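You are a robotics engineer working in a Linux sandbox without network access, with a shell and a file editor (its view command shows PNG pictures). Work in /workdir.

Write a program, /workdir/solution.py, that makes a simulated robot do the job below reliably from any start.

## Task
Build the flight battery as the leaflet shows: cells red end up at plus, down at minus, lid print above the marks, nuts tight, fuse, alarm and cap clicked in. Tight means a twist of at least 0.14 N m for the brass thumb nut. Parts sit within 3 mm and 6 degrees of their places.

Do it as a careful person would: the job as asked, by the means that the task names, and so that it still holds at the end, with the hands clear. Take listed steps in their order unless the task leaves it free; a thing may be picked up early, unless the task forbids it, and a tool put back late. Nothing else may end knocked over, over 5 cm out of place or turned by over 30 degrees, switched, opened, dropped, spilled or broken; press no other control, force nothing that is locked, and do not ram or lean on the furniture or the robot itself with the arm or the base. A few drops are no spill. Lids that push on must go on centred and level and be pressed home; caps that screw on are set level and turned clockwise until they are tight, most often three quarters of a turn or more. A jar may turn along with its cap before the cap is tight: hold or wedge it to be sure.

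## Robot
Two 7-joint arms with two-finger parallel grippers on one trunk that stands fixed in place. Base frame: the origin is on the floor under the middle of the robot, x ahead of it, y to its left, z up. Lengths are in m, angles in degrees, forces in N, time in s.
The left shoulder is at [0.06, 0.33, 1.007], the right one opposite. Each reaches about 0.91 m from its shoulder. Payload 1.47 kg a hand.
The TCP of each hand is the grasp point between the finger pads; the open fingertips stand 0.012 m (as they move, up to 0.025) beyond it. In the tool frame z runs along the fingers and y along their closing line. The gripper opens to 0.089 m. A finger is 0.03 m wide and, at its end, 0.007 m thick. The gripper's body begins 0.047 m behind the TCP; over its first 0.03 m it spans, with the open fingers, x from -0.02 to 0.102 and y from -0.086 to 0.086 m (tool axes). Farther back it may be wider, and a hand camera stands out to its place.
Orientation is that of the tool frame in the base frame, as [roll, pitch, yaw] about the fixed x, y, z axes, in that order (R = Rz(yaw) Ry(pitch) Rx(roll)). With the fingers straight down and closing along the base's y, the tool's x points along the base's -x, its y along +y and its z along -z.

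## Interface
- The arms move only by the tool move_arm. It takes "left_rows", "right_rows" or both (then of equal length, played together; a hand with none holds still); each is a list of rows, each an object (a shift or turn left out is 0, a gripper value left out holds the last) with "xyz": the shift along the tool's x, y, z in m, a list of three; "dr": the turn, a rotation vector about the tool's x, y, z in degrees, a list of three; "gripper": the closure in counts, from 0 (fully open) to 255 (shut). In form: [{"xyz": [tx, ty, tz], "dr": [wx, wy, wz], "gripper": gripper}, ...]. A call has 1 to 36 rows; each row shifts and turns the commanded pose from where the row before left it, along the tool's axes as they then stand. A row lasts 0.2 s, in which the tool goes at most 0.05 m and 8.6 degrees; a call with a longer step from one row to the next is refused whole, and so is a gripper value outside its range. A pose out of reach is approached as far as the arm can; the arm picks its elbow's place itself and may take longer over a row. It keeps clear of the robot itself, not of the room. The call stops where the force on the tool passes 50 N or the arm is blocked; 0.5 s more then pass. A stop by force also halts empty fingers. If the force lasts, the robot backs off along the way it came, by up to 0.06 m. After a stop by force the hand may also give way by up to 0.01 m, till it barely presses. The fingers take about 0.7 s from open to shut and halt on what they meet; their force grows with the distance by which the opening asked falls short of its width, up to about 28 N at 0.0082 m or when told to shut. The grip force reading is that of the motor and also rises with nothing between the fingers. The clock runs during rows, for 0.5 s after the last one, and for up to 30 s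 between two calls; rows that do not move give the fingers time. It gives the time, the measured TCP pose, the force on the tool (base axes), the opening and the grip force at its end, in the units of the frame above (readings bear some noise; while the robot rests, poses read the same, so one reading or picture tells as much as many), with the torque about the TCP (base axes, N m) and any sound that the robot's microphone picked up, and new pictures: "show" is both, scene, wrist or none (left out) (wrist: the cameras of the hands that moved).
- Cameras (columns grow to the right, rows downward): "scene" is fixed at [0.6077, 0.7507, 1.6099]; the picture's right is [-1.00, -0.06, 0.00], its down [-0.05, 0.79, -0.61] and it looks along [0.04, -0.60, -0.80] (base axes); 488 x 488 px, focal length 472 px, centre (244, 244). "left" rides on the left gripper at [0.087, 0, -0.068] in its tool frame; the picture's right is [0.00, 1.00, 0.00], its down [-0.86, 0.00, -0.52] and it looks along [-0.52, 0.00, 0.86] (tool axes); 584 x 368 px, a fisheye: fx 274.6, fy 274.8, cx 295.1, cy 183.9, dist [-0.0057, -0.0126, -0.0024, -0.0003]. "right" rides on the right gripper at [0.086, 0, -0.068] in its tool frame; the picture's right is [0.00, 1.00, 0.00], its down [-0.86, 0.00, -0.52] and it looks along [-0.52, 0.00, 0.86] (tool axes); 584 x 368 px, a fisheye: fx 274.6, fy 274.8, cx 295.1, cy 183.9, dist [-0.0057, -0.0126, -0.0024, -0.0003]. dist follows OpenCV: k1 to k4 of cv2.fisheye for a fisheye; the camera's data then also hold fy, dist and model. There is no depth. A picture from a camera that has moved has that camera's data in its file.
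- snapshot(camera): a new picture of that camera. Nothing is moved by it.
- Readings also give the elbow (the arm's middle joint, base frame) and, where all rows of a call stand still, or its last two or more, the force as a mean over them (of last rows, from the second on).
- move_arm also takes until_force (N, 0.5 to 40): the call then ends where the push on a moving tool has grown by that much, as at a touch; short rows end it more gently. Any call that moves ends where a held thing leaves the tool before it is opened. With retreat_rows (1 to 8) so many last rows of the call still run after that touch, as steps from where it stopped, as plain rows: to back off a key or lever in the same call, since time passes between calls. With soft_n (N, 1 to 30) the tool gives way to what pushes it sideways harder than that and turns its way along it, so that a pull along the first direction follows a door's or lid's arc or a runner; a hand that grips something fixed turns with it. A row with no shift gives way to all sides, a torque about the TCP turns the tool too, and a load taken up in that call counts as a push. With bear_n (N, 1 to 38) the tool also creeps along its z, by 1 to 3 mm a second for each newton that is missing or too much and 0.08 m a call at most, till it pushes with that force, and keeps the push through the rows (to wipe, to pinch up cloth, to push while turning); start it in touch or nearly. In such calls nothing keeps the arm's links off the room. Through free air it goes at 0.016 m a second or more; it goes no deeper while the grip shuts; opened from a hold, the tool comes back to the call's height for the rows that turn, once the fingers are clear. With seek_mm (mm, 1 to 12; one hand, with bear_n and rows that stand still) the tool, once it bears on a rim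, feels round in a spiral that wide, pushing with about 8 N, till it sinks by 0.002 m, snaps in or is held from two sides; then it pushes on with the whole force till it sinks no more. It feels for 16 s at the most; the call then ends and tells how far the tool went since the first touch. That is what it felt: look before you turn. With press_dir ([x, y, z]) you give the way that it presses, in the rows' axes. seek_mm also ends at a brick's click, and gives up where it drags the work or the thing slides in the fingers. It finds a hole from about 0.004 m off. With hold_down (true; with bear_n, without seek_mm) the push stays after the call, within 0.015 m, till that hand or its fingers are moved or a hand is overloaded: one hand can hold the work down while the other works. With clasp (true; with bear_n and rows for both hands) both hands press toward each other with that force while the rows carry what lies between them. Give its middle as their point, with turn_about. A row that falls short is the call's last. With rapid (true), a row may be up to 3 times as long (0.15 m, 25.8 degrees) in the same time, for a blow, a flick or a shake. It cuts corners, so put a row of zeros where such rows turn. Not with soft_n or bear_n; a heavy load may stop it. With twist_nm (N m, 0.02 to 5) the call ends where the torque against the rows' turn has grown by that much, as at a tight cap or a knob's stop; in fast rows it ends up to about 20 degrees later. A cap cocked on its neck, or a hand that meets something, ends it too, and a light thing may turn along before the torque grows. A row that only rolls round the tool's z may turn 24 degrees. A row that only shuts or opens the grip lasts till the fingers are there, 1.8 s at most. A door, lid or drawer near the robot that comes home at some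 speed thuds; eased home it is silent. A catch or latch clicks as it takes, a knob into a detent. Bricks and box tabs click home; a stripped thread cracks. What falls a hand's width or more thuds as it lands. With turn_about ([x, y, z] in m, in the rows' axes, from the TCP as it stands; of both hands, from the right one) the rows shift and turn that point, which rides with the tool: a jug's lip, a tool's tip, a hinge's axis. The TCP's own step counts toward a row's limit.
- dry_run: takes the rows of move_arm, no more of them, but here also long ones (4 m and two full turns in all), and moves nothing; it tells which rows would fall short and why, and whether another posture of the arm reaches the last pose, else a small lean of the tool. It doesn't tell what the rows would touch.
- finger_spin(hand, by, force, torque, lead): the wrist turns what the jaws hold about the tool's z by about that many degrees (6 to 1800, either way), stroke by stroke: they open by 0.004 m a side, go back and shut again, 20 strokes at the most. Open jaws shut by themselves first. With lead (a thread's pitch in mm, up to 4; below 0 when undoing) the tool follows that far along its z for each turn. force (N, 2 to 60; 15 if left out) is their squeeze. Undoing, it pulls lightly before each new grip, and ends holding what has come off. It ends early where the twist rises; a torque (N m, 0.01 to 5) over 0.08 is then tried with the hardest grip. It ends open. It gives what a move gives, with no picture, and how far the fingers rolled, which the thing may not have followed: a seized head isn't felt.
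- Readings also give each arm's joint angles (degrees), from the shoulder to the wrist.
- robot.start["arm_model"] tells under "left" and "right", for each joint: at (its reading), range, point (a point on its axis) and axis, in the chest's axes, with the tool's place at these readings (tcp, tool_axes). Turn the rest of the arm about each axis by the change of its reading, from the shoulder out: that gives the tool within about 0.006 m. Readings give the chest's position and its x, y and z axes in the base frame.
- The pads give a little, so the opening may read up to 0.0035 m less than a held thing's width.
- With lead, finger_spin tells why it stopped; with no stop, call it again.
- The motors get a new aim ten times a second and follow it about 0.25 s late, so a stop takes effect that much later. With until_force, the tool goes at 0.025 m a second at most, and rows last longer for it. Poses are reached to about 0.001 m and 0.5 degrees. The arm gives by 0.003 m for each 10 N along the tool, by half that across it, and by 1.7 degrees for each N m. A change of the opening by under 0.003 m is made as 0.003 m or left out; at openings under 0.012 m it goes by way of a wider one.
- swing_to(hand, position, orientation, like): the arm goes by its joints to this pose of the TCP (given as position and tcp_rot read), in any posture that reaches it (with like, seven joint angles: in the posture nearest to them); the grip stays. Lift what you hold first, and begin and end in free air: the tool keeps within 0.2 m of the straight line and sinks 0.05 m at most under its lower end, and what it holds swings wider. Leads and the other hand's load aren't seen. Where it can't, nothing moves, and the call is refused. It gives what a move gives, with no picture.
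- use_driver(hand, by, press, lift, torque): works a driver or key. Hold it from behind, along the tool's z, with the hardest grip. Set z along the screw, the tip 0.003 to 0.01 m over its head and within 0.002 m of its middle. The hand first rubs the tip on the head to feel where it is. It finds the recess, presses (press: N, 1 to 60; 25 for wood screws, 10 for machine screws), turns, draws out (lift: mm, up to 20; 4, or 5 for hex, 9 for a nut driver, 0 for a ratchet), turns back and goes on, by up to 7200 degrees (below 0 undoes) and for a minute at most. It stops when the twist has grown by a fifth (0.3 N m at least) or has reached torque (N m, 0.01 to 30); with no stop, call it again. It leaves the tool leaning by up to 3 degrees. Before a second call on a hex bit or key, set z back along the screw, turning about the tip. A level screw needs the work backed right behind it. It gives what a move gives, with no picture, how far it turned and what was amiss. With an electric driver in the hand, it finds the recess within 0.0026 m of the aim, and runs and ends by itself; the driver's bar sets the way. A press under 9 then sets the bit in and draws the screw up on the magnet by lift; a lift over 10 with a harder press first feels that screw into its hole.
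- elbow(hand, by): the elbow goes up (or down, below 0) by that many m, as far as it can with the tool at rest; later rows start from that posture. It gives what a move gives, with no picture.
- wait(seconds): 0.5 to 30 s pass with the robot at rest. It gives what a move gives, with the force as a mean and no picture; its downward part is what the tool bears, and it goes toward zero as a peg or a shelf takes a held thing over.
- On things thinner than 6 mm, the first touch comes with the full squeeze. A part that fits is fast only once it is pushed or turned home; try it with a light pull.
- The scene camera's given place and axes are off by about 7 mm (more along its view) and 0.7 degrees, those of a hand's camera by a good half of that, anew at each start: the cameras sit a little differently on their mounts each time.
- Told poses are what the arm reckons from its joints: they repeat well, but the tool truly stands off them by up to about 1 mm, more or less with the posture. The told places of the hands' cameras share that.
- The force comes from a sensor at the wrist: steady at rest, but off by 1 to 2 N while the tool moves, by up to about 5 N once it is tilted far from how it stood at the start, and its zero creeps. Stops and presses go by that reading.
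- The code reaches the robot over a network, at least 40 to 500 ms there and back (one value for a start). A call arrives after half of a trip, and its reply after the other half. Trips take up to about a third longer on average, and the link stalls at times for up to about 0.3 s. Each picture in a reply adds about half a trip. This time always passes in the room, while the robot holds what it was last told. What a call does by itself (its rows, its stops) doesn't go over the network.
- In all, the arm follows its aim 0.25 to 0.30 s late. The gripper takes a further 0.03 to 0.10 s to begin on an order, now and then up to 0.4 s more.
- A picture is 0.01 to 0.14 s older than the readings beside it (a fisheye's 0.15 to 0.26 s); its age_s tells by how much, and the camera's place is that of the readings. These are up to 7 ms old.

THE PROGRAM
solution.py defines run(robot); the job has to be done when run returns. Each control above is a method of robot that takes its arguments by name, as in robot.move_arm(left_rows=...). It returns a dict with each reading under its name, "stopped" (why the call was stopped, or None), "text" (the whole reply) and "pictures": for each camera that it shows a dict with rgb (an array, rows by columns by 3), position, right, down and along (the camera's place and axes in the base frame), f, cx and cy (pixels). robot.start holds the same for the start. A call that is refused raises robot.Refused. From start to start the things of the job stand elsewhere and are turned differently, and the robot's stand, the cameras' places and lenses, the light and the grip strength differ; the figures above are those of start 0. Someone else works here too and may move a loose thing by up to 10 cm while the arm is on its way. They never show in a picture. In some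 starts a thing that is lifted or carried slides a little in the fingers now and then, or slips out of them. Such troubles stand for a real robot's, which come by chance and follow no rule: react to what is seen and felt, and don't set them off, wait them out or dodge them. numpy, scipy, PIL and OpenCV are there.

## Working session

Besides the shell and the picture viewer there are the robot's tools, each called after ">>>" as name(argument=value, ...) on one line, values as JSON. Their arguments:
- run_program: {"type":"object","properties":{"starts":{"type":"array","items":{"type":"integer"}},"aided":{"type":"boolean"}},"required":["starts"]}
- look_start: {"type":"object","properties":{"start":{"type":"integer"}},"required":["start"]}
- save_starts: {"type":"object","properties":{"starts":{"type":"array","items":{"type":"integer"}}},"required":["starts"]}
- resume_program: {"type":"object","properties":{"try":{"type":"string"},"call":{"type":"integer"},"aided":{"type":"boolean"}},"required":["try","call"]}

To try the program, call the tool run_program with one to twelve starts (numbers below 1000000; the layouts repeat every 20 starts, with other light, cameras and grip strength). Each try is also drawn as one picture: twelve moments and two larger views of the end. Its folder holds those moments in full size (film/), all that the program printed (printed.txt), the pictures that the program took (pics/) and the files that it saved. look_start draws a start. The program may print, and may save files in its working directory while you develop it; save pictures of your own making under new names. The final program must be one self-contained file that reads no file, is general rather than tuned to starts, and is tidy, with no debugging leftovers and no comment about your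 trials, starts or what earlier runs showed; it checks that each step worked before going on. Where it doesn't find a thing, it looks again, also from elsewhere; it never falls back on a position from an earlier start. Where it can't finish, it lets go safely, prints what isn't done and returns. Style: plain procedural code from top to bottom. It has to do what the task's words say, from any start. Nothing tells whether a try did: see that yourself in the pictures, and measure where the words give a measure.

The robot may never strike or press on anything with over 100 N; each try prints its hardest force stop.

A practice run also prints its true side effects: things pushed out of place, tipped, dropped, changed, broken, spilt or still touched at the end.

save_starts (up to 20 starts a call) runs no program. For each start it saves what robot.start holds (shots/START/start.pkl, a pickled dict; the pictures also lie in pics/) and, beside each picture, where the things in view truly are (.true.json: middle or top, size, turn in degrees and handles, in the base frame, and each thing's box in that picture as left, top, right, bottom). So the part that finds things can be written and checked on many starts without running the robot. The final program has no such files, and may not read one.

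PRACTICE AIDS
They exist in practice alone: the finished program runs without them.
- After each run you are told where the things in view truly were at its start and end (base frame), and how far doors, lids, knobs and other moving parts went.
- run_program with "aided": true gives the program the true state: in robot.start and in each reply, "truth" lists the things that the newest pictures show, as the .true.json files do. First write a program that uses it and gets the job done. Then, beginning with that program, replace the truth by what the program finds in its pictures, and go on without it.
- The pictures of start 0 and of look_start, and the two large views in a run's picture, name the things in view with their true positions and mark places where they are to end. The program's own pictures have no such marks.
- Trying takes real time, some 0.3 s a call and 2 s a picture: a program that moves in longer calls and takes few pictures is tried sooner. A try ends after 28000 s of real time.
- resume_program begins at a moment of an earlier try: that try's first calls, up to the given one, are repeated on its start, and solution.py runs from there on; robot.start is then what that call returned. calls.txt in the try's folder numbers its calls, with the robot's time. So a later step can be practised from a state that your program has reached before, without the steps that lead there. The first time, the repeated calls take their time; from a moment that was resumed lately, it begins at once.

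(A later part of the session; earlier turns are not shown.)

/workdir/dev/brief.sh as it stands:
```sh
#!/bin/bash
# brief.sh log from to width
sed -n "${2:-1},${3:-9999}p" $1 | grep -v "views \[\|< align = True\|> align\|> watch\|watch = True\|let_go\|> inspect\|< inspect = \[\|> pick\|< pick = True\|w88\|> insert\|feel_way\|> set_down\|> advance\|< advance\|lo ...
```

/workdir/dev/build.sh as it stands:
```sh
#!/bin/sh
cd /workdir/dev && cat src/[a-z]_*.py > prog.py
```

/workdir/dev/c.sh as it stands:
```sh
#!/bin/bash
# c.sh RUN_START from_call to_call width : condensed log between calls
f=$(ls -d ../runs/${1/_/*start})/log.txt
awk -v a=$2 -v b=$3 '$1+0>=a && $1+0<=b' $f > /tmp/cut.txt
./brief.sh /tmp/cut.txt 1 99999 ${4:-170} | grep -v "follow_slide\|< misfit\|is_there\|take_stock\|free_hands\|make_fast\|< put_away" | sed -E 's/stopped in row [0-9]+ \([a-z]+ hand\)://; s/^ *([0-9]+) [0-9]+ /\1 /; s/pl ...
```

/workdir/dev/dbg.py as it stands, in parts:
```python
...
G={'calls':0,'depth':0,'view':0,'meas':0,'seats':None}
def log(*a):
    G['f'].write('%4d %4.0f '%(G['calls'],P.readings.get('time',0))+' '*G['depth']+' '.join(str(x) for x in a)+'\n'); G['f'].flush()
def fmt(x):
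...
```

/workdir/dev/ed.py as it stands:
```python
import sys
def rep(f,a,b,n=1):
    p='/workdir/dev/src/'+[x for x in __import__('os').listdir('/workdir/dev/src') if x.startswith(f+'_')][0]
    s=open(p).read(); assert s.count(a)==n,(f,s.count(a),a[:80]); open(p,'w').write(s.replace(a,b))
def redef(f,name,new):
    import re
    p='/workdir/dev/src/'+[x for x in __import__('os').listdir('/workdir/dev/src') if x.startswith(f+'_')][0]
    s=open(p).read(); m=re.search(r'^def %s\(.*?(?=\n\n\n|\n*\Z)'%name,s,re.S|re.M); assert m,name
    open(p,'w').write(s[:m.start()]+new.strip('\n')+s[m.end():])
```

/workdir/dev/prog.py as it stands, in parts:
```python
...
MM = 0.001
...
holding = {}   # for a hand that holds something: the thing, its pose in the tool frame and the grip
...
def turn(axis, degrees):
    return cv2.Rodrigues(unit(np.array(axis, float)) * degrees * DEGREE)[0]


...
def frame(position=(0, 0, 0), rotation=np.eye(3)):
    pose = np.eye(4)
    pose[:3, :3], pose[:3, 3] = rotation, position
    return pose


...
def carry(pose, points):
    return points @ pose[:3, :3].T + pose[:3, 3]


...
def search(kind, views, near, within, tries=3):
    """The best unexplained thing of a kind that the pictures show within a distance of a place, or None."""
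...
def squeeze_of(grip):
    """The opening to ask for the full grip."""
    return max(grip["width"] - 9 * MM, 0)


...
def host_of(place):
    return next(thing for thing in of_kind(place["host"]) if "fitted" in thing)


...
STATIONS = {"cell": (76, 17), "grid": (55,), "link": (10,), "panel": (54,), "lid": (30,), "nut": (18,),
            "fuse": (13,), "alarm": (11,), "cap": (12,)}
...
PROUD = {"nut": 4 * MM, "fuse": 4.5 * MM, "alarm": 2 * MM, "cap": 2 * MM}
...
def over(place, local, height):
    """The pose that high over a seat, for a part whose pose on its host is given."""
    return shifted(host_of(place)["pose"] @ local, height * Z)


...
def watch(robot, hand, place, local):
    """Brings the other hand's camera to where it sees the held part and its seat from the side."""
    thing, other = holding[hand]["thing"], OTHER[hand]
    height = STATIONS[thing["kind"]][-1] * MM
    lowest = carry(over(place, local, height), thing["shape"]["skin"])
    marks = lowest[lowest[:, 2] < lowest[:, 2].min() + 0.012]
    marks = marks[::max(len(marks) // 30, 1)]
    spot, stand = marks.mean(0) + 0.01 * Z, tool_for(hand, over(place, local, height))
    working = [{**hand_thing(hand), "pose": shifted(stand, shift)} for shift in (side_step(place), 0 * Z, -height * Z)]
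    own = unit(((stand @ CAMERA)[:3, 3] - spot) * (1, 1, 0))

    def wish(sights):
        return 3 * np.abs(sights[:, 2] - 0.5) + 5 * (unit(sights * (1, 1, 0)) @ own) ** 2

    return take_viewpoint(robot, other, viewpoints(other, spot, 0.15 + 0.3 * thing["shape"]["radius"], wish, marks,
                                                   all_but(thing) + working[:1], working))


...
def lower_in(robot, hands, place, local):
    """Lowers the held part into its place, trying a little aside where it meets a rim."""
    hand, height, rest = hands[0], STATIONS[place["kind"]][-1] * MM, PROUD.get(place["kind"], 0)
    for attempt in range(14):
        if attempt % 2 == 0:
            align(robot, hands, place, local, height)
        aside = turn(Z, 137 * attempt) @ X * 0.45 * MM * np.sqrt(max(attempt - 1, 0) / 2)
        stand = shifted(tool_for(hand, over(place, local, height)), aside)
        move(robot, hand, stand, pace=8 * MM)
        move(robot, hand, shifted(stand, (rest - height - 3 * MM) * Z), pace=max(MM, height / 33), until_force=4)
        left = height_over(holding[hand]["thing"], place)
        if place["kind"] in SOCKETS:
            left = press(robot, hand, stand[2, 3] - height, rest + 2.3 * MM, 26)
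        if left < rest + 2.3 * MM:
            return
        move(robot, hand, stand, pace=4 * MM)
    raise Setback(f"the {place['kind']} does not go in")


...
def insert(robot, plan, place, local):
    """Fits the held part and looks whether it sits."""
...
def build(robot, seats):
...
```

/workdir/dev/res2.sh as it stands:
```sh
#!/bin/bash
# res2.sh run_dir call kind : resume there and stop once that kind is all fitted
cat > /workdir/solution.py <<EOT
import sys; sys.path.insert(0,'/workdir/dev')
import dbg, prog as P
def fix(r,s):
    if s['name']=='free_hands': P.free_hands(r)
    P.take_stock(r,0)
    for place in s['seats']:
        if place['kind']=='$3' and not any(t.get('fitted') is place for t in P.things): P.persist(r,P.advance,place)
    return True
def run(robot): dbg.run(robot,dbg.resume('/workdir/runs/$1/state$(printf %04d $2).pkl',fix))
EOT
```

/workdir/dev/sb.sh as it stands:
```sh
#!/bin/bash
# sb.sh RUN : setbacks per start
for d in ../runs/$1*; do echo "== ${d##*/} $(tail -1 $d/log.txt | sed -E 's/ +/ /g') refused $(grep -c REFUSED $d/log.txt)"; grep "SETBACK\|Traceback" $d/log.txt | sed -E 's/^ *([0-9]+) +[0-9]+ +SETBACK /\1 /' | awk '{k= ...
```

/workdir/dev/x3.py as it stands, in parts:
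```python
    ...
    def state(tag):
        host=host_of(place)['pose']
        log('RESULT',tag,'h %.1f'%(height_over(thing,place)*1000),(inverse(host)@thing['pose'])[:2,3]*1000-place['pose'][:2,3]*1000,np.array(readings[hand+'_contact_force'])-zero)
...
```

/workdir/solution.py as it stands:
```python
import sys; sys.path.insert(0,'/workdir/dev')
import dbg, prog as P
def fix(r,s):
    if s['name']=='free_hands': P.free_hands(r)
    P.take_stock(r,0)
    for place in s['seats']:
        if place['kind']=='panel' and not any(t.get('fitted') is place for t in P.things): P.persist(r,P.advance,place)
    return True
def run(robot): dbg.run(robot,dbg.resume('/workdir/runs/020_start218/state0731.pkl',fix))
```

```bash
cd /workdir/dev; ./c.sh 028_218 983 1100 170 | grep -v "< height" | head -60; python show.py 028_218 2 110 m31 ; head -30 show.py
```

```text
983 . right [551.1 116.2 841.3] F [-0.3,0.4,-1.0] w18.7 
1014 > find_pack()
1014 < find_pack = None 
1014 < search(panel [0.7,0.0] 1) = panel[528.4 180.8 746.1] up[-0.03 -1. -0.02] yaw-132.5 
1021 < pt(panel[529.1 180.8 745.4] up[0.03 -1. 0.03] yaw47.4 arr [0.0,0.0] [0.0123,-0.0105,0.079]) = None 
1021 < plan_handover(panel[529.1 180.8 745.4] up[0.03 -1. 0.03] yaw47.4 arr [0.0123,-0.0105,0.079]) = [plan(left c0.1 Z place lean 2 open 105/105),plan(right c3.1 Y 
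1021 > hand_over(panel[529.1 180.8 745.4] up[0.03 -1. 0.03] yaw47.4 plan(left c0.1 Z place lean 2 open 105/105) plan(right c3.1 Y place lean 0 open 8/8) P[550. 272.2
1021 > grasp(panel[529.1 180.8 745.4] up[0.03 -1. 0.03] yaw47.4 plan(left c0.1 Z place lean 2 open 105/105))
1025 m51 grasp panel 189/198 d[0.05 -0.53 0.03] r[-0.3 0.1 0.]
1025 m52 grasp panel 563/648 d[0.08 -0.55 0.01] r[-0.1 0.2 0.]
1027 > tilt_in(left P[529.2 179.8 756.1] z[0. 0.04 -1.] x[0.68 0.74 0.03])
1032 . left [522. 186. 754.3] F [-1.0,0.6,-0.3] w89.3 
1032 < tilt_in = None 
1033 . left [522.2 185.9 754.2] F [-1.0,0.5,0.4] w89.3 
1033 < grasp = None 
1040 m53 panel 180/189 d[1.33 0.19 -0.48] r[0.8 0.2 -0.3]
1040 > grasp(panel[551.2 249.8 918.9] up[-0. 0.51 0.86] yaw-0.4 plan(right c3.1 Y place lean 0 open 8/8) [])
1045 m54 grasp panel 108/134 d[0.44 0.33 -0.55] r[-0. -0.3 -0.5]
1045 m55 grasp panel 106/135 d[0.14 0.29 -0.47] r[-0.1 -1.2 -1.]
1046 . right [509.8 195.2 1010.5] F [0.0,0.5,-0.8] w7.2 
1048 . right [508.5 219.7 971.2] F [-0.1,0.5,-0.9] w7.2 
1049 . right [508.1 222.3 965.9] F [-0.1,0.7,-0.8] w7.2 
1050 . right [507.8 222.2 965.9] F [0.9,2.4,-0.7] w2.9 
1050 < grasp = None 
1051 . left [550.2 256.9 923.2] F [-2.3,-1.7,0.2] w89.3 
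1054 < hand_over = None 
1063 m57 panel 254/276 d[0.13 0.1 -0.3] r[-1.1 1.1 -0.1]; base 292/392 d[0.6 -0. -0.34] r[0. -0. -0.]
1067 m58 panel 242/266 d[0.14 0. 0.11] r[-0.2 0.4 -0.1]; base 276/383 d[-0.02 0. -0.31] r[0. -0. -0.1]
1071 m59 panel 250/282 d[0.22 0.08 -0.03] r[0.2 -0.1 -0.]; base 268/365 d[-0.09 -0.03 -0.15] r[0. -0. 0.]
1073 . right [573.2 -44.2 895.4] F [-0.3,0.8,-0.5] w2.9  TOUCH 
1076 . right [573. -43.6 894.8] F [-0.5,0.3,0.0] w2.9  TOUCH 
1081 m60 panel 250/284 d[0.15 0.18 -0.11] r[-0.1 0.3 -0.]; base 282/369 d[0.05 -0.1 -0.25] r[0. -0. 0.]
1083 . right [572.3 -44.7 895.] F [-0.4,0.6,-0.7] w2.9  TOUCH 
1086 . right [573.5 -43.7 849.1] F [0.3,1.5,-0.6] w2.9  TOUCH 
1087 . right [573.1 -43.6 849.4] F [-0.5,0.8,1.0] w7.9 
1091 m61 sits panel 143/227 d[-0.21 -0.02 0.52] r[-0.2 0.2 -0.]; base 125/187 d[-0.19 -0.07 -0.52] r[0. 0. 0.]
1091 < sits(panel[602.2 -10. 793.5] up[-0. 0. 1.] yaw49.6 seat(panel [0. 16. 7.]) [[0.0001,0.0001,0.0001,0.0009,0.0009,0.0009],[0.0015,0.0015,0.0015,0.0052,0.0052,0.
1091 END real 363 cpu 58 mem 221
# show.py run_dir scale radius m40 v12 ... : overlays of measures (m) or views (v) into a.png
from off import *
def rundir(s): return glob.glob('/workdir/runs/%s*'%s)[0] if '_' not in s else glob.glob('/workdir/runs/%s_start%s'%tuple(s.split('_')))[0]
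def load_view(d,i):
    v=pickle.load(open('%s/view%03d.pkl'%(d,i),'rb')); v['rgb']=cv2.imdecode(v['png'],1)
    v['hands']=[{'kind':'hand','pose':p,'shape':hand_shape(round(w/MM))} for p,w in v['hands']]
    v['hands'][0]['shape']={**v['hands'][0]['shape'],'blocks':v['hands'][0]['shape']['blocks'][:-4]}
    return v
def load_meas(d,i):
    m=pickle.load(open('%s/meas%03d.pkl'%(d,i),'rb')); V=[load_view(d,k) for k in m['views']]
    T=[new_thing(k,p) for k,b,p in m['targets']]; things[:]=[new_thing(k,p) for k,p in m['things'] if not any(k==t['kind'] and apart(p,t['pose'])<0.005 for t in T)]+T
    return m,V,T
def overlay(v,T,s,r,centre):
    im=draw(v,[],s,(centre,r) if r else None,1.4); lo=np.round(pixels_of(v,centre)).astype(int)-r if r else np.zeros(2)
    for t in T:
        pts,tan=visible_edges(t,v['camera'][:3,3],all_but(t)+v['hands'])
        if not len(pts): continue
        uv=((pixels_of(v,pts)-lo+0.5)*s-0.5).round().astype(int); ok=(uv>=0).all(1)&(uv[:,0]<im.shape[1]-1)&(uv[:,1]<im.shape[0]-1)
        for a in(0,1): im[uv[ok,1]+a,uv[ok,0]]=(0,255,255)
    return im
def refit_cameras(V,T,doubt=spread(2,0.4)):
    for v in V:
        tw=np.zeros(6); st=doubt**-2.0
        for reach in(7,5,3,2,1.5):
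            cam=v['camera']@twisted(tw); M=np.diag(st); p=-st*tw
            for t in T:
                pts,tan=visible_edges(t,cam[:3,3],all_but(t)+v['hands']); k=in_picture(v,project(v,carry(inverse(cam),pts)),6)
                if k.any():
                    o,w,sl=edge_terms(v,cam,pts[k],tan[k],reach); J=-twist_terms(cam,pts[k],sl); M+=J.T@(J*w[:,None]); p+=J.T@(w*o)
            tw+=np.linalg.solve(M,p)
```

View /workdir/dev/a.png

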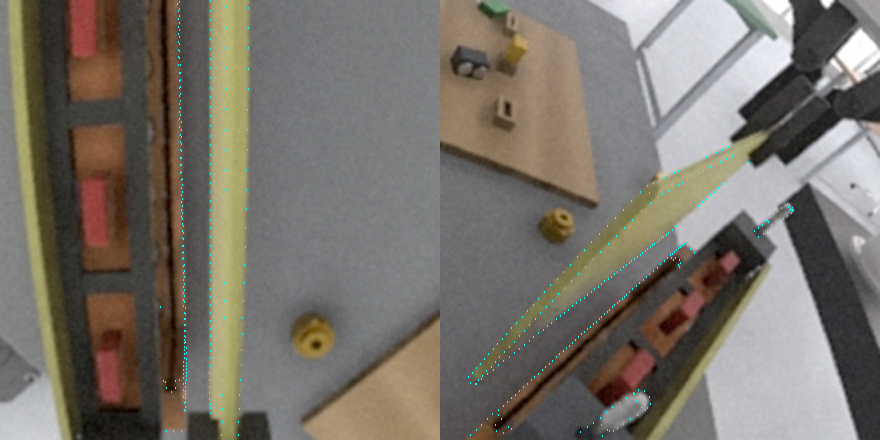

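```bash
cd /workdir/dev; cat > att.py <<'EOF'
import sys,glob,re,collections
out=collections.defaultdict(list)
for pat in sys.argv[1:]:
  for d in sorted(glob.glob('/workdir/runs/%s*'%pat)):
    kind=None
    for l in open(d+'/log.txt'):
        m=re.search(r'> lower_in\(.*seat\((\w+)',l)
        if m: kind=m[1]; n=0
        elif kind and '< height_over' in l: n+=1
        elif kind and ('< lower_in' in l or 'SETBACK' in l): out[kind].append(str(n)+('!' if 'SETBACK' in l else '')); kind=None
for k,v in out.items(): print(k,' '.join(v))
EOF
python att.py 021 025
```

```text
cell 1 1 1 1 1 1 1 1 1 1 1 1 1 2 1 1 1 1 1 1 1 1 1 2 1 1 1 2 1 1 1 1 1 1 1 1 1 1 1 1 1 1 1 1 1 1 1 1 1 1 1 1 1 1 1 1 1 1 1 1 4 1 1 1 1 1 1 1 0! 1 1
grid 1 1 1 1 1 1 1 1 1 1
link 1 1 1 1 1 1 1 1 1 1 1 1 1 1 1 2 1 1 1 1 1 1 1 1 1 1 1 1 1 1
panel 1 1 1 1 1 1 4 1 1 1 1 1 1 1 1 1 1 1 1
lid 1 1 1 1 1 1 1 1 1
nut 1 2 1 1 3 2 1 7 1 6 1 1 1 1 1 2 1 1
fuse 14! 14! 14! 14! 14! 14! 14! 14! 14! 14! 14! 6 14! 14! 14! 14! 14! 14! 14! 14! 14! 14! 14! 14! 14! 1 1 1 1 1
alarm 1 1 1 1 1
cap 1 1 1 1 1
```

```bash
cd /workdir/dev; cat > /tmp/e.py <<'EOF'
import sys; sys.path.insert(0,'/workdir/dev')
from ed import *
rep('g','''    lowest = carry(over(place, local, height), thing["shape"]["skin"])
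    marks = lowest[lowest[:, 2] < lowest[:, 2].min() + 0.012]
''','''    marks = carry(over(place, local, height), thing["shape"]["skin"])
    if thing["kind"] != "panel":
        marks = marks[marks[:, 2] < marks[:, 2].min() + 0.012]
''')
rep('g','''    hand, height, rest = hands[0], STATIONS[place["kind"]][-1] * MM, PROUD.get(place["kind"], 0)
''','''    hand, height, rest = hands[0], STATIONS[place["kind"]][-1] * MM, PROUD.get(place["kind"], 0)
    steps = host_of(place)["pose"][:3, :3] * (1.35 if place["kind"] == "panel" else 0.45, 0.45, 0) * MM
''')
rep('g','''aside = turn(Z, 137 * attempt) @ X * 0.45 * MM * np.sqrt(max(attempt - 1, 0) / 2)''','''aside = steps @ turn(Z, 137 * attempt) @ X * np.sqrt(max(attempt - 1, 0) / 2)''')
EOF
python /tmp/e.py; ./build.sh; ./res2.sh 021_start221 590 grid; cp -r src src_028
```

```text
(no output)
```

>>> resume_program(try="021_start221", call=590)

```text
start 221: the program ran to its end; ended at 1050 s after 97 calls; force stops 0; side effects: none; picture: runs/029_start221/film.png
truly, at the start (base frame, m): pack base middle [0.649, 0.008, 0.8], turned 58.0 degrees; blue cell middle [0.658, 0.496, 0.775], turned -27.0 degrees; blue cell middle [0.59, 0.256, 0.783], turned -85.0 degrees; blue cell middle [0.682, 0.261, 0.783], turned -160.0 degrees; blue cell middle [0.65, 0.321, 0.783], turned -85.0 degrees; blue cell middle [0.567, 0.177, 0.783], turned 26.0 degrees; blue cell middle [0.66, 0.201, 0.783], turned -85.0 degrees; side panel middle [0.746, 0.269, 0.793], turned -85.0 degrees; side panel middle [0.815, 0.275, 0.793], turned -85.0 degrees; cell grid middle [0.778, 0.007, 0.752], turned 91.0 degrees; copper link middle [0.623, -0.451, 0.748], turned 79.0 degrees; copper link middle [0.645, -0.142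, 0.756], turned 113.0 degrees; copper link middle [0.705, -0.352, 0.756], turned 118.0 degrees; pack lid middle [0.847, -0.276, 0.758], turned -99.0 degrees; brass thumb nut middle [0.525, -0.075, 0.747], turned 103.0 degrees; brass thumb nut middle [0.609, -0.28, 0.755], turned 171.0 degrees
truly, at the end (base frame, m): pack base middle [0.59, 0.016, 0.8], turned 90.0 degrees; blue cell middle [0.59, 0.003, 0.781], turned 169.0 degrees; blue cell middle [0.59, -0.022, 0.781], turned -40.0 degrees; blue cell middle [0.59, 0.053, 0.781], turned -115.0 degrees; blue cell middle [0.59, 0.028, 0.781], turned -38.0 degrees; blue cell middle [0.59, -0.047, 0.781], turned -93.0 degrees; blue cell middle [0.589, 0.077, 0.781], turned -123.0 degrees; side panel middle [0.745, 0.269, 0.793], turned -85.0 degrees; side panel middle [0.815, 0.275, 0.793], turned -85.0 degrees; cell grid middle [0.59, 0.015, 0.823], turned -89.0 degrees; copper link middle [0.623, -0.451, 0.748], turned 79.0 degrees; copper link middle [0.645, -0.142, 0.756], turned 113.0 degrees; copper link middle [0.705, -0.352, 0.756], turned 118.0 degrees; pack lid middle [0.847, -0.276, 0.758], turned -99.0 degrees; brass thumb nut middle [0.525, -0.075, 0.747], turned 103.0 degrees; brass thumb nut middle [0.609, -0.28, 0.755], turned 171.0 degrees
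```

```bash
cd /workdir/dev; ./c.sh 029_221 590 1000 170 | grep -v "< height" | head -70
```

```text
618 > find_pack()
618 < find_pack = None 
618 < search(grid [0.7,0.0] 1) = grid[731.1 20.1 757.7] up[-0. 0.46 -0.89] yaw-76.3 4s
633 < search(grid [0.7311,0.0201,0.7577] 0.1400) = grid[732.6 19.8 752.8] up[-0. -0.01 -1.] yaw-76.4 4s
633 < pt(grid[732.6 19.8 752.8] up[-0. -0.01 -1.] yaw-76.4 arr [0.0,0.0] [0.04,0.0002,0.08]) = None 2s
633 < plan_handover(grid[732.6 19.8 752.8] up[-0. -0.01 -1.] yaw-76.4 arr [0.04,0.0002,0.08]) = [plan(left c0.3 Y place lean 14 open 44/44),plan(right c0.1 Y place l
633 > hand_over(grid[732.6 19.8 752.8] up[-0. -0.01 -1.] yaw-76.4 plan(left c0.3 Y place lean 14 open 44/44) plan(right c0.1 Y place lean 0 open 44/44) P[550. -237.5
633 > grasp(grid[732.6 19.8 752.8] up[-0. -0.01 -1.] yaw-76.4 plan(left c0.3 Y place lean 14 open 44/44))
637 m17 grasp grid 336/536 d[-0.17 -0.39 -0.47] r[-0.2 0.5 -0.1]
637 m18 grasp grid 1311/2299 d[-0.12 -0.34 -0.49] r[-0.1 0.1 -0.1]
638 . left [720.5 68.6 829.7] F [0.1,-0.3,0.7] w44.5 
640 . left [720.5 67.6 785.3] F [-0.2,0.0,1.2] w44.5 
641 . left [720.8 68. 779.1] F [0.3,0.3,1.0] w44.5 
642 . left [720.8 67.7 779.4] F [0.1,0.0,1.6] w27.5 
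642 < grasp = None 
652 m19 grid 163/351 d[1.23 -0.56 -0.2] r[-0.1 -0.4 -1.5]
652 m20 grid 18/48 d[-0.45 0.37 0.01] r[0. 0. 0.3]
652 > grasp(grid[551.2 -250.6 919.8] up[0.01 1. -0.] yaw-1.5 plan(right c0.1 Y place lean 0 open 44/44) [])
657 m21 grasp grid 355/558 d[-0.62 -0.04 -0.41] r[0. 0.4 -1.1]
657 m22 grasp grid 361/557 d[-0.75 -0.02 -0.43] r[0.1 0.4 -1.2]
658 . right [549.6 -313.9 919.8] F [-0.9,-1.1,-0.4] w43.9 
660 . right [548.9 -269.3 919.3] F [-0.9,-1.0,-0.7] w43.9 
661 . right [549.8 -263.5 920.1] F [-1.1,-0.9,-0.6] w43.9 
662 . right [550. -263.4 919.2] F [-1.3,-0.7,1.0] w27.5 
662 < grasp = None 
663 . left [500. -222.8 920.8] F [-0.2,0.5,1.3] w43.9 
666 < hand_over = None 2s
676 m24 grid 521/799 d[-0.31 0.76 0.03] r[-0.5 0.3 -0.1]; base 353/483 d[0.62 0.01 0.09] r[0. -0. -0.1]
676 m25 grid 525/797 d[-0.31 -1. 0.76] r[-0.6 0.2 -0.1]; base 349/484 d[0.59 0.07 -0.07] r[0. -0. -0.1]
676 m26 follow_studs studs 57/93 d[-0.25 0.04 -0.01] r[0. 0. -0.]
680 m27 grid 578/839 d[-0.27 -0.27 0.03] r[-0. 0.3 -0.1]; base 325/454 d[0.14 -0.22 0.03] r[0. 0. 0.1]
680 m28 grid 583/840 d[-0.27 -1.15 0.84] r[-0.1 0.3 -0.1]; base 325/454 d[0.05 -0.17 -0.04] r[0. 0. 0.1]
680 m29 follow_studs studs 64/97 d[-0.04 0.09 -0.02] r[0. 0. 0.]
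682 . right [589.6 15.5 835.8] F [-0.5,-1.3,-0.1] w27.5  TOUCH 
683 . right [589.6 15.5 835.8] F [-0.5,-1.4,-0.6] w43.5 
687 m30 sits grid 690/972 d[-0.25 -0.49 -0.89] r[0.2 0.6 0.3]; base 291/397 d[-0.24 -0.07 0.31] r[0. -0. -0.]
687 < sits(grid[589.4 16. 822.4] up[-0. 0. 1.] yaw90.6 seat(grid [0. 0. 71.]) [[0.0001,0.0001,0.0001,0.0009,0.0009,0.0009],[0.0015,0.0015,0.0015,0.0052,0.0052,0.005
687 END real 102 cpu 27 mem 190
```

```bash
cd /workdir/dev; cp prog.py ../solution.py
```

```text
(no output)
```

>>> run_program(starts=[277,266])

```text
start 277: the program ran to its end; ended at 2858 s after 1336 calls; force stops 0; side effects: none; picture: runs/030_start277/film.png
truly, at the start (base frame, m): pack base middle [0.656, -0.021, 0.8], turned -89.0 degrees; blue cell middle [0.597, 0.431, 0.775], turned 123.0 degrees; blue cell middle [0.602, 0.262, 0.783], turned -98.0 degrees; blue cell middle [0.728, 0.271, 0.783], turned 85.0 degrees; blue cell middle [0.675, 0.313, 0.783], turned -98.0 degrees; blue cell middle [0.594, 0.203, 0.783], turned -98.0 degrees; blue cell middle [0.658, 0.194, 0.783], turned -98.0 degrees; side panel middle [0.756, 0.241, 0.793], turned -98.0 degrees; side panel middle [0.826, 0.232, 0.793], turned -98.0 degrees; cell grid middle [0.802, -0.115, 0.757], turned -134.0 degrees; copper link middle [0.53, 0.075, 0.748], turned -73.0 degrees; copper link middle [0.504, -0.327, 0.748], turned 148.0 degrees; copper link middle [0.503, -0.192, 0.748], turned 58.0 degrees; pack lid middle [0.885, -0.296, 0.756], turned -8.0 degrees; brass thumb nut middle [0.578, -0.303, 0.755], turned -120.0 degrees; brass thumb nut middle [0.585, -0.377, 0.755], turned -52.0 degrees
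truly, at the end (base frame, m): pack base middle [0.605, 0.0, 0.8], turned -91.0 degrees; blue cell middle [0.606, 0.037, 0.781], turned -129.0 degrees; blue cell middle [0.604, -0.063, 0.781], turned -68.0 degrees; blue cell middle [0.606, 0.062, 0.781], turned -68.0 degrees; side panel middle [0.589, -0.001, 0.791], turned -91.0 degrees; side panel middle [0.621, -0.001, 0.791], turned -91.0 degrees; cell grid middle [0.605, 0.0, 0.823], turned -91.0 degrees; pack lid middle [0.605, -0.001, 0.846], turned -91.0 degrees; brass thumb nut middle [0.606, 0.089, 0.855], turned -175.0 degrees; brass thumb nut middle [0.604, -0.089, 0.855], turned -24.0 degrees; blade fuse middle [0.606, 0.04, 0.862], turned 89.0 degrees; voltage alarm middle [0.605, -0.001, 0.864], turned 89.0 degrees; dust cap middle [0.604, -0.04, 0.861], turned 88.0 degrees; fittings board middle [0.696, -0.302, 0.748], turned -85.0 degrees

start 266: the program ran to its end; ended at 2540 s after 1389 calls; force stops 0; side effects: none; picture: runs/030_start266/film.png
truly, at the start (base frame, m): pack base middle [0.645, 0.05, 0.8], turned 69.0 degrees; blue cell middle [0.507, 0.314, 0.775], turned -177.0 degrees; blue cell middle [0.598, 0.324, 0.783], turned -98.0 degrees; blue cell middle [0.662, 0.314, 0.783], turned -98.0 degrees; blue cell middle [0.671, 0.373, 0.783], turned -98.0 degrees; blue cell middle [0.589, 0.264, 0.783], turned -98.0 degrees; blue cell middle [0.654, 0.255, 0.783], turned -98.0 degrees; side panel middle [0.752, 0.301, 0.793], turned -98.0 degrees; side panel middle [0.821, 0.291, 0.793], turned -98.0 degrees; cell grid middle [0.775, -0.14, 0.752], turned -11.0 degrees; copper link middle [0.562, -0.116, 0.748], turned -120.0 degrees; copper link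 middle [0.665, -0.441, 0.756], turned 37.0 degrees; copper link middle [0.496, -0.348, 0.748], turned -115.0 degrees; pack lid middle [0.897, -0.334, 0.755], turned 170.0 degrees; brass thumb nut middle [0.549, -0.308, 0.755], turned -99.0 degrees; brass thumb nut middle [0.57, -0.379, 0.755], turned -177.0 degrees
truly, at the end (base frame, m): pack base middle [0.591, 0.047, 0.8], turned 90.0 degrees; blue cell middle [0.592, 0.109, 0.781], turned -68.0 degrees; side panel middle [0.575, 0.047, 0.791], turned -90.0 degrees; side panel middle [0.607, 0.047, 0.791], turned -90.0 degrees; cell grid middle [0.592, 0.047, 0.823], turned 89.0 degrees; pack lid middle [0.592, 0.047, 0.846], turned 90.0 degrees; brass thumb nut middle [0.592, 0.136, 0.855], turned 113.0 degrees; brass thumb nut middle [0.591, -0.042, 0.855], turned 103.0 degrees; blade fuse middle [0.592, 0.006, 0.863], turned 90.0 degrees; voltage alarm middle [0.592, 0.047, 0.864], turned 90.0 degrees; dust cap middle [0.592, 0.086, 0.861], turned 89.0 degrees; fittings board middle [0.688, -0.332, 0.748], turned -87.0 degrees; cell rack middle [0.706, 0.308, 0.755], turned -98.0 degrees
```

View /workdir/runs/030_start277/film.png

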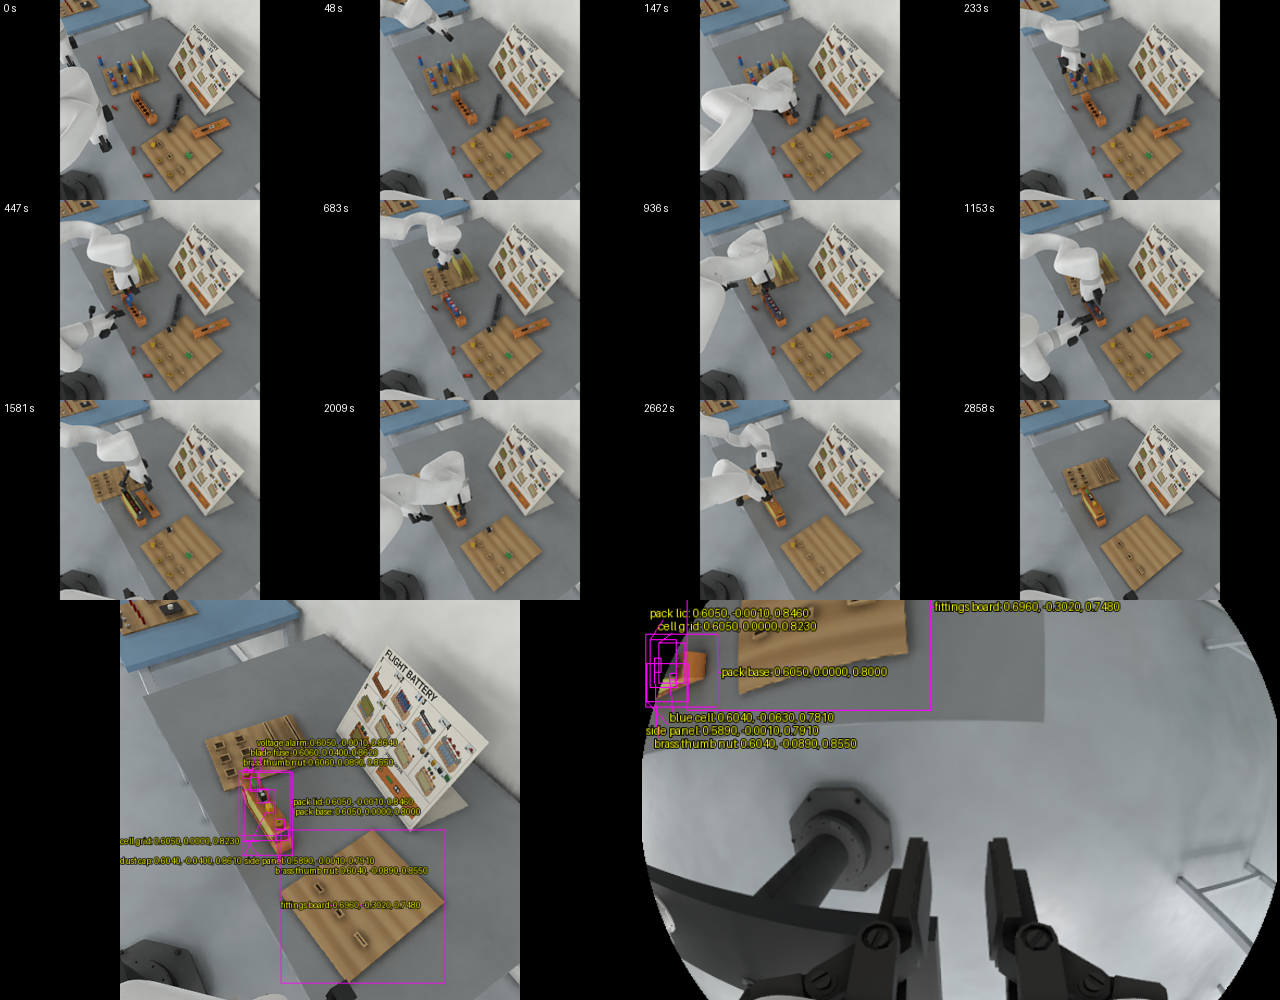

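```bash
cd /workdir/runs; ls 030_start277 030_start277/film; cat 030_*/printed.txt; head -5 030_start277/calls.txt; tail -3 030_start277/calls.txt
```

```text
030_start277:
calls.txt
film
film.png
pics
printed.txt
solution.py

030_start277/film:
00_0s.png
01_48s.png
02_147s.png
03_233s.png
04_447s.png
05_683s.png
06_936s.png
07_1153s.png
08_1581s.png
09_2009s.png
10_2662s.png
11_2858s.png
1 1.2 s move_arm
2 3.7 s swing_to
3 7.2 s swing_to
4 10.9 s swing_to
5 12.7 s move_arm
1334 2851.4 s swing_to
1335 2854.9 s swing_to
1336 2858.1 s swing_to
```

```bash
cd /workdir/dev; free -m | head -2; df -h /workdir | tail -1; du -sh ../runs; cat > drops.py <<'EOF'
# stress harness: opens the fingers at random moments of a carry
import dbg, prog as P, numpy as np
def run(robot,count=4,kinds=('cell','cell','grid','grid','link','panel','panel','lid','lid','nut','fuse','alarm','cap','base')):
    rng=np.random.default_rng(int(abs(np.sum(robot.start['pictures']['left']['rgb'][::7,::7].astype(int)))))
    todo=list(rng.choice(kinds,count,replace=False)); state={'hold':None}
    class R:
        Refused=robot.Refused; start=robot.start
        def __getattr__(s,n):
            def call(**kw):
                r=getattr(robot,n)(**kw)
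                if n in('move_arm','swing_to') and len(P.holding)==1:
                    (h,hold),=P.holding.items(); k=hold['thing']['kind']
                    if state['hold'] is not hold: state.update(hold=hold,at=r['time']+rng.uniform(0,28),skip=k=='cell' and rng.random()<0.5)
                    if k in todo and r['time']>state['at'] and not state['skip']:
                        todo.remove(k); cnt=lambda w:round(np.interp(-w*1000,(-88.8,-66.8,-44,-22.1,-12,0),(0,64,128,192,220,255)))
                        dbg.log('DROP',dbg.fmt({**hold['thing'],'pose':P.frame(r[h+'_position'],P.Rotation.from_euler('xyz',r[h+'_tcp_rot'],degrees=True).as_matrix())@hold['pose']}))
                        robot.move_arm(**{h+'_rows':[{'gripper':cnt(hold['grip']['width']+0.005)}]})
                        r=robot.move_arm(**{h+'_rows':[{'gripper':cnt(P.squeeze_of(hold['grip']))}]}); dbg.G['calls']+=2
                return r
            return call
    dbg.run(R())
EOF
cat > drop.sh <<'EOF'
#!/bin/bash
cd /workdir/dev; ./build.sh
cat > /workdir/solution.py <<EOT
import sys; sys.path.insert(0,'/workdir/dev')
import drops
def run(robot): drops.run(robot$1)
EOT
EOF
chmod +x drop.sh; ./drop.sh; sed -i 's/grep "SETBACK\\|Traceback"/grep "SETBACK\\|Traceback\\|DROP"/' sb.sh
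```

```text
               total        used        free      shared  buff/cache   available
Mem:            3984         383        3467          13         390        3600
/dev/vda        252G  5.9G   76G   8% /
4.4G	../runs
```

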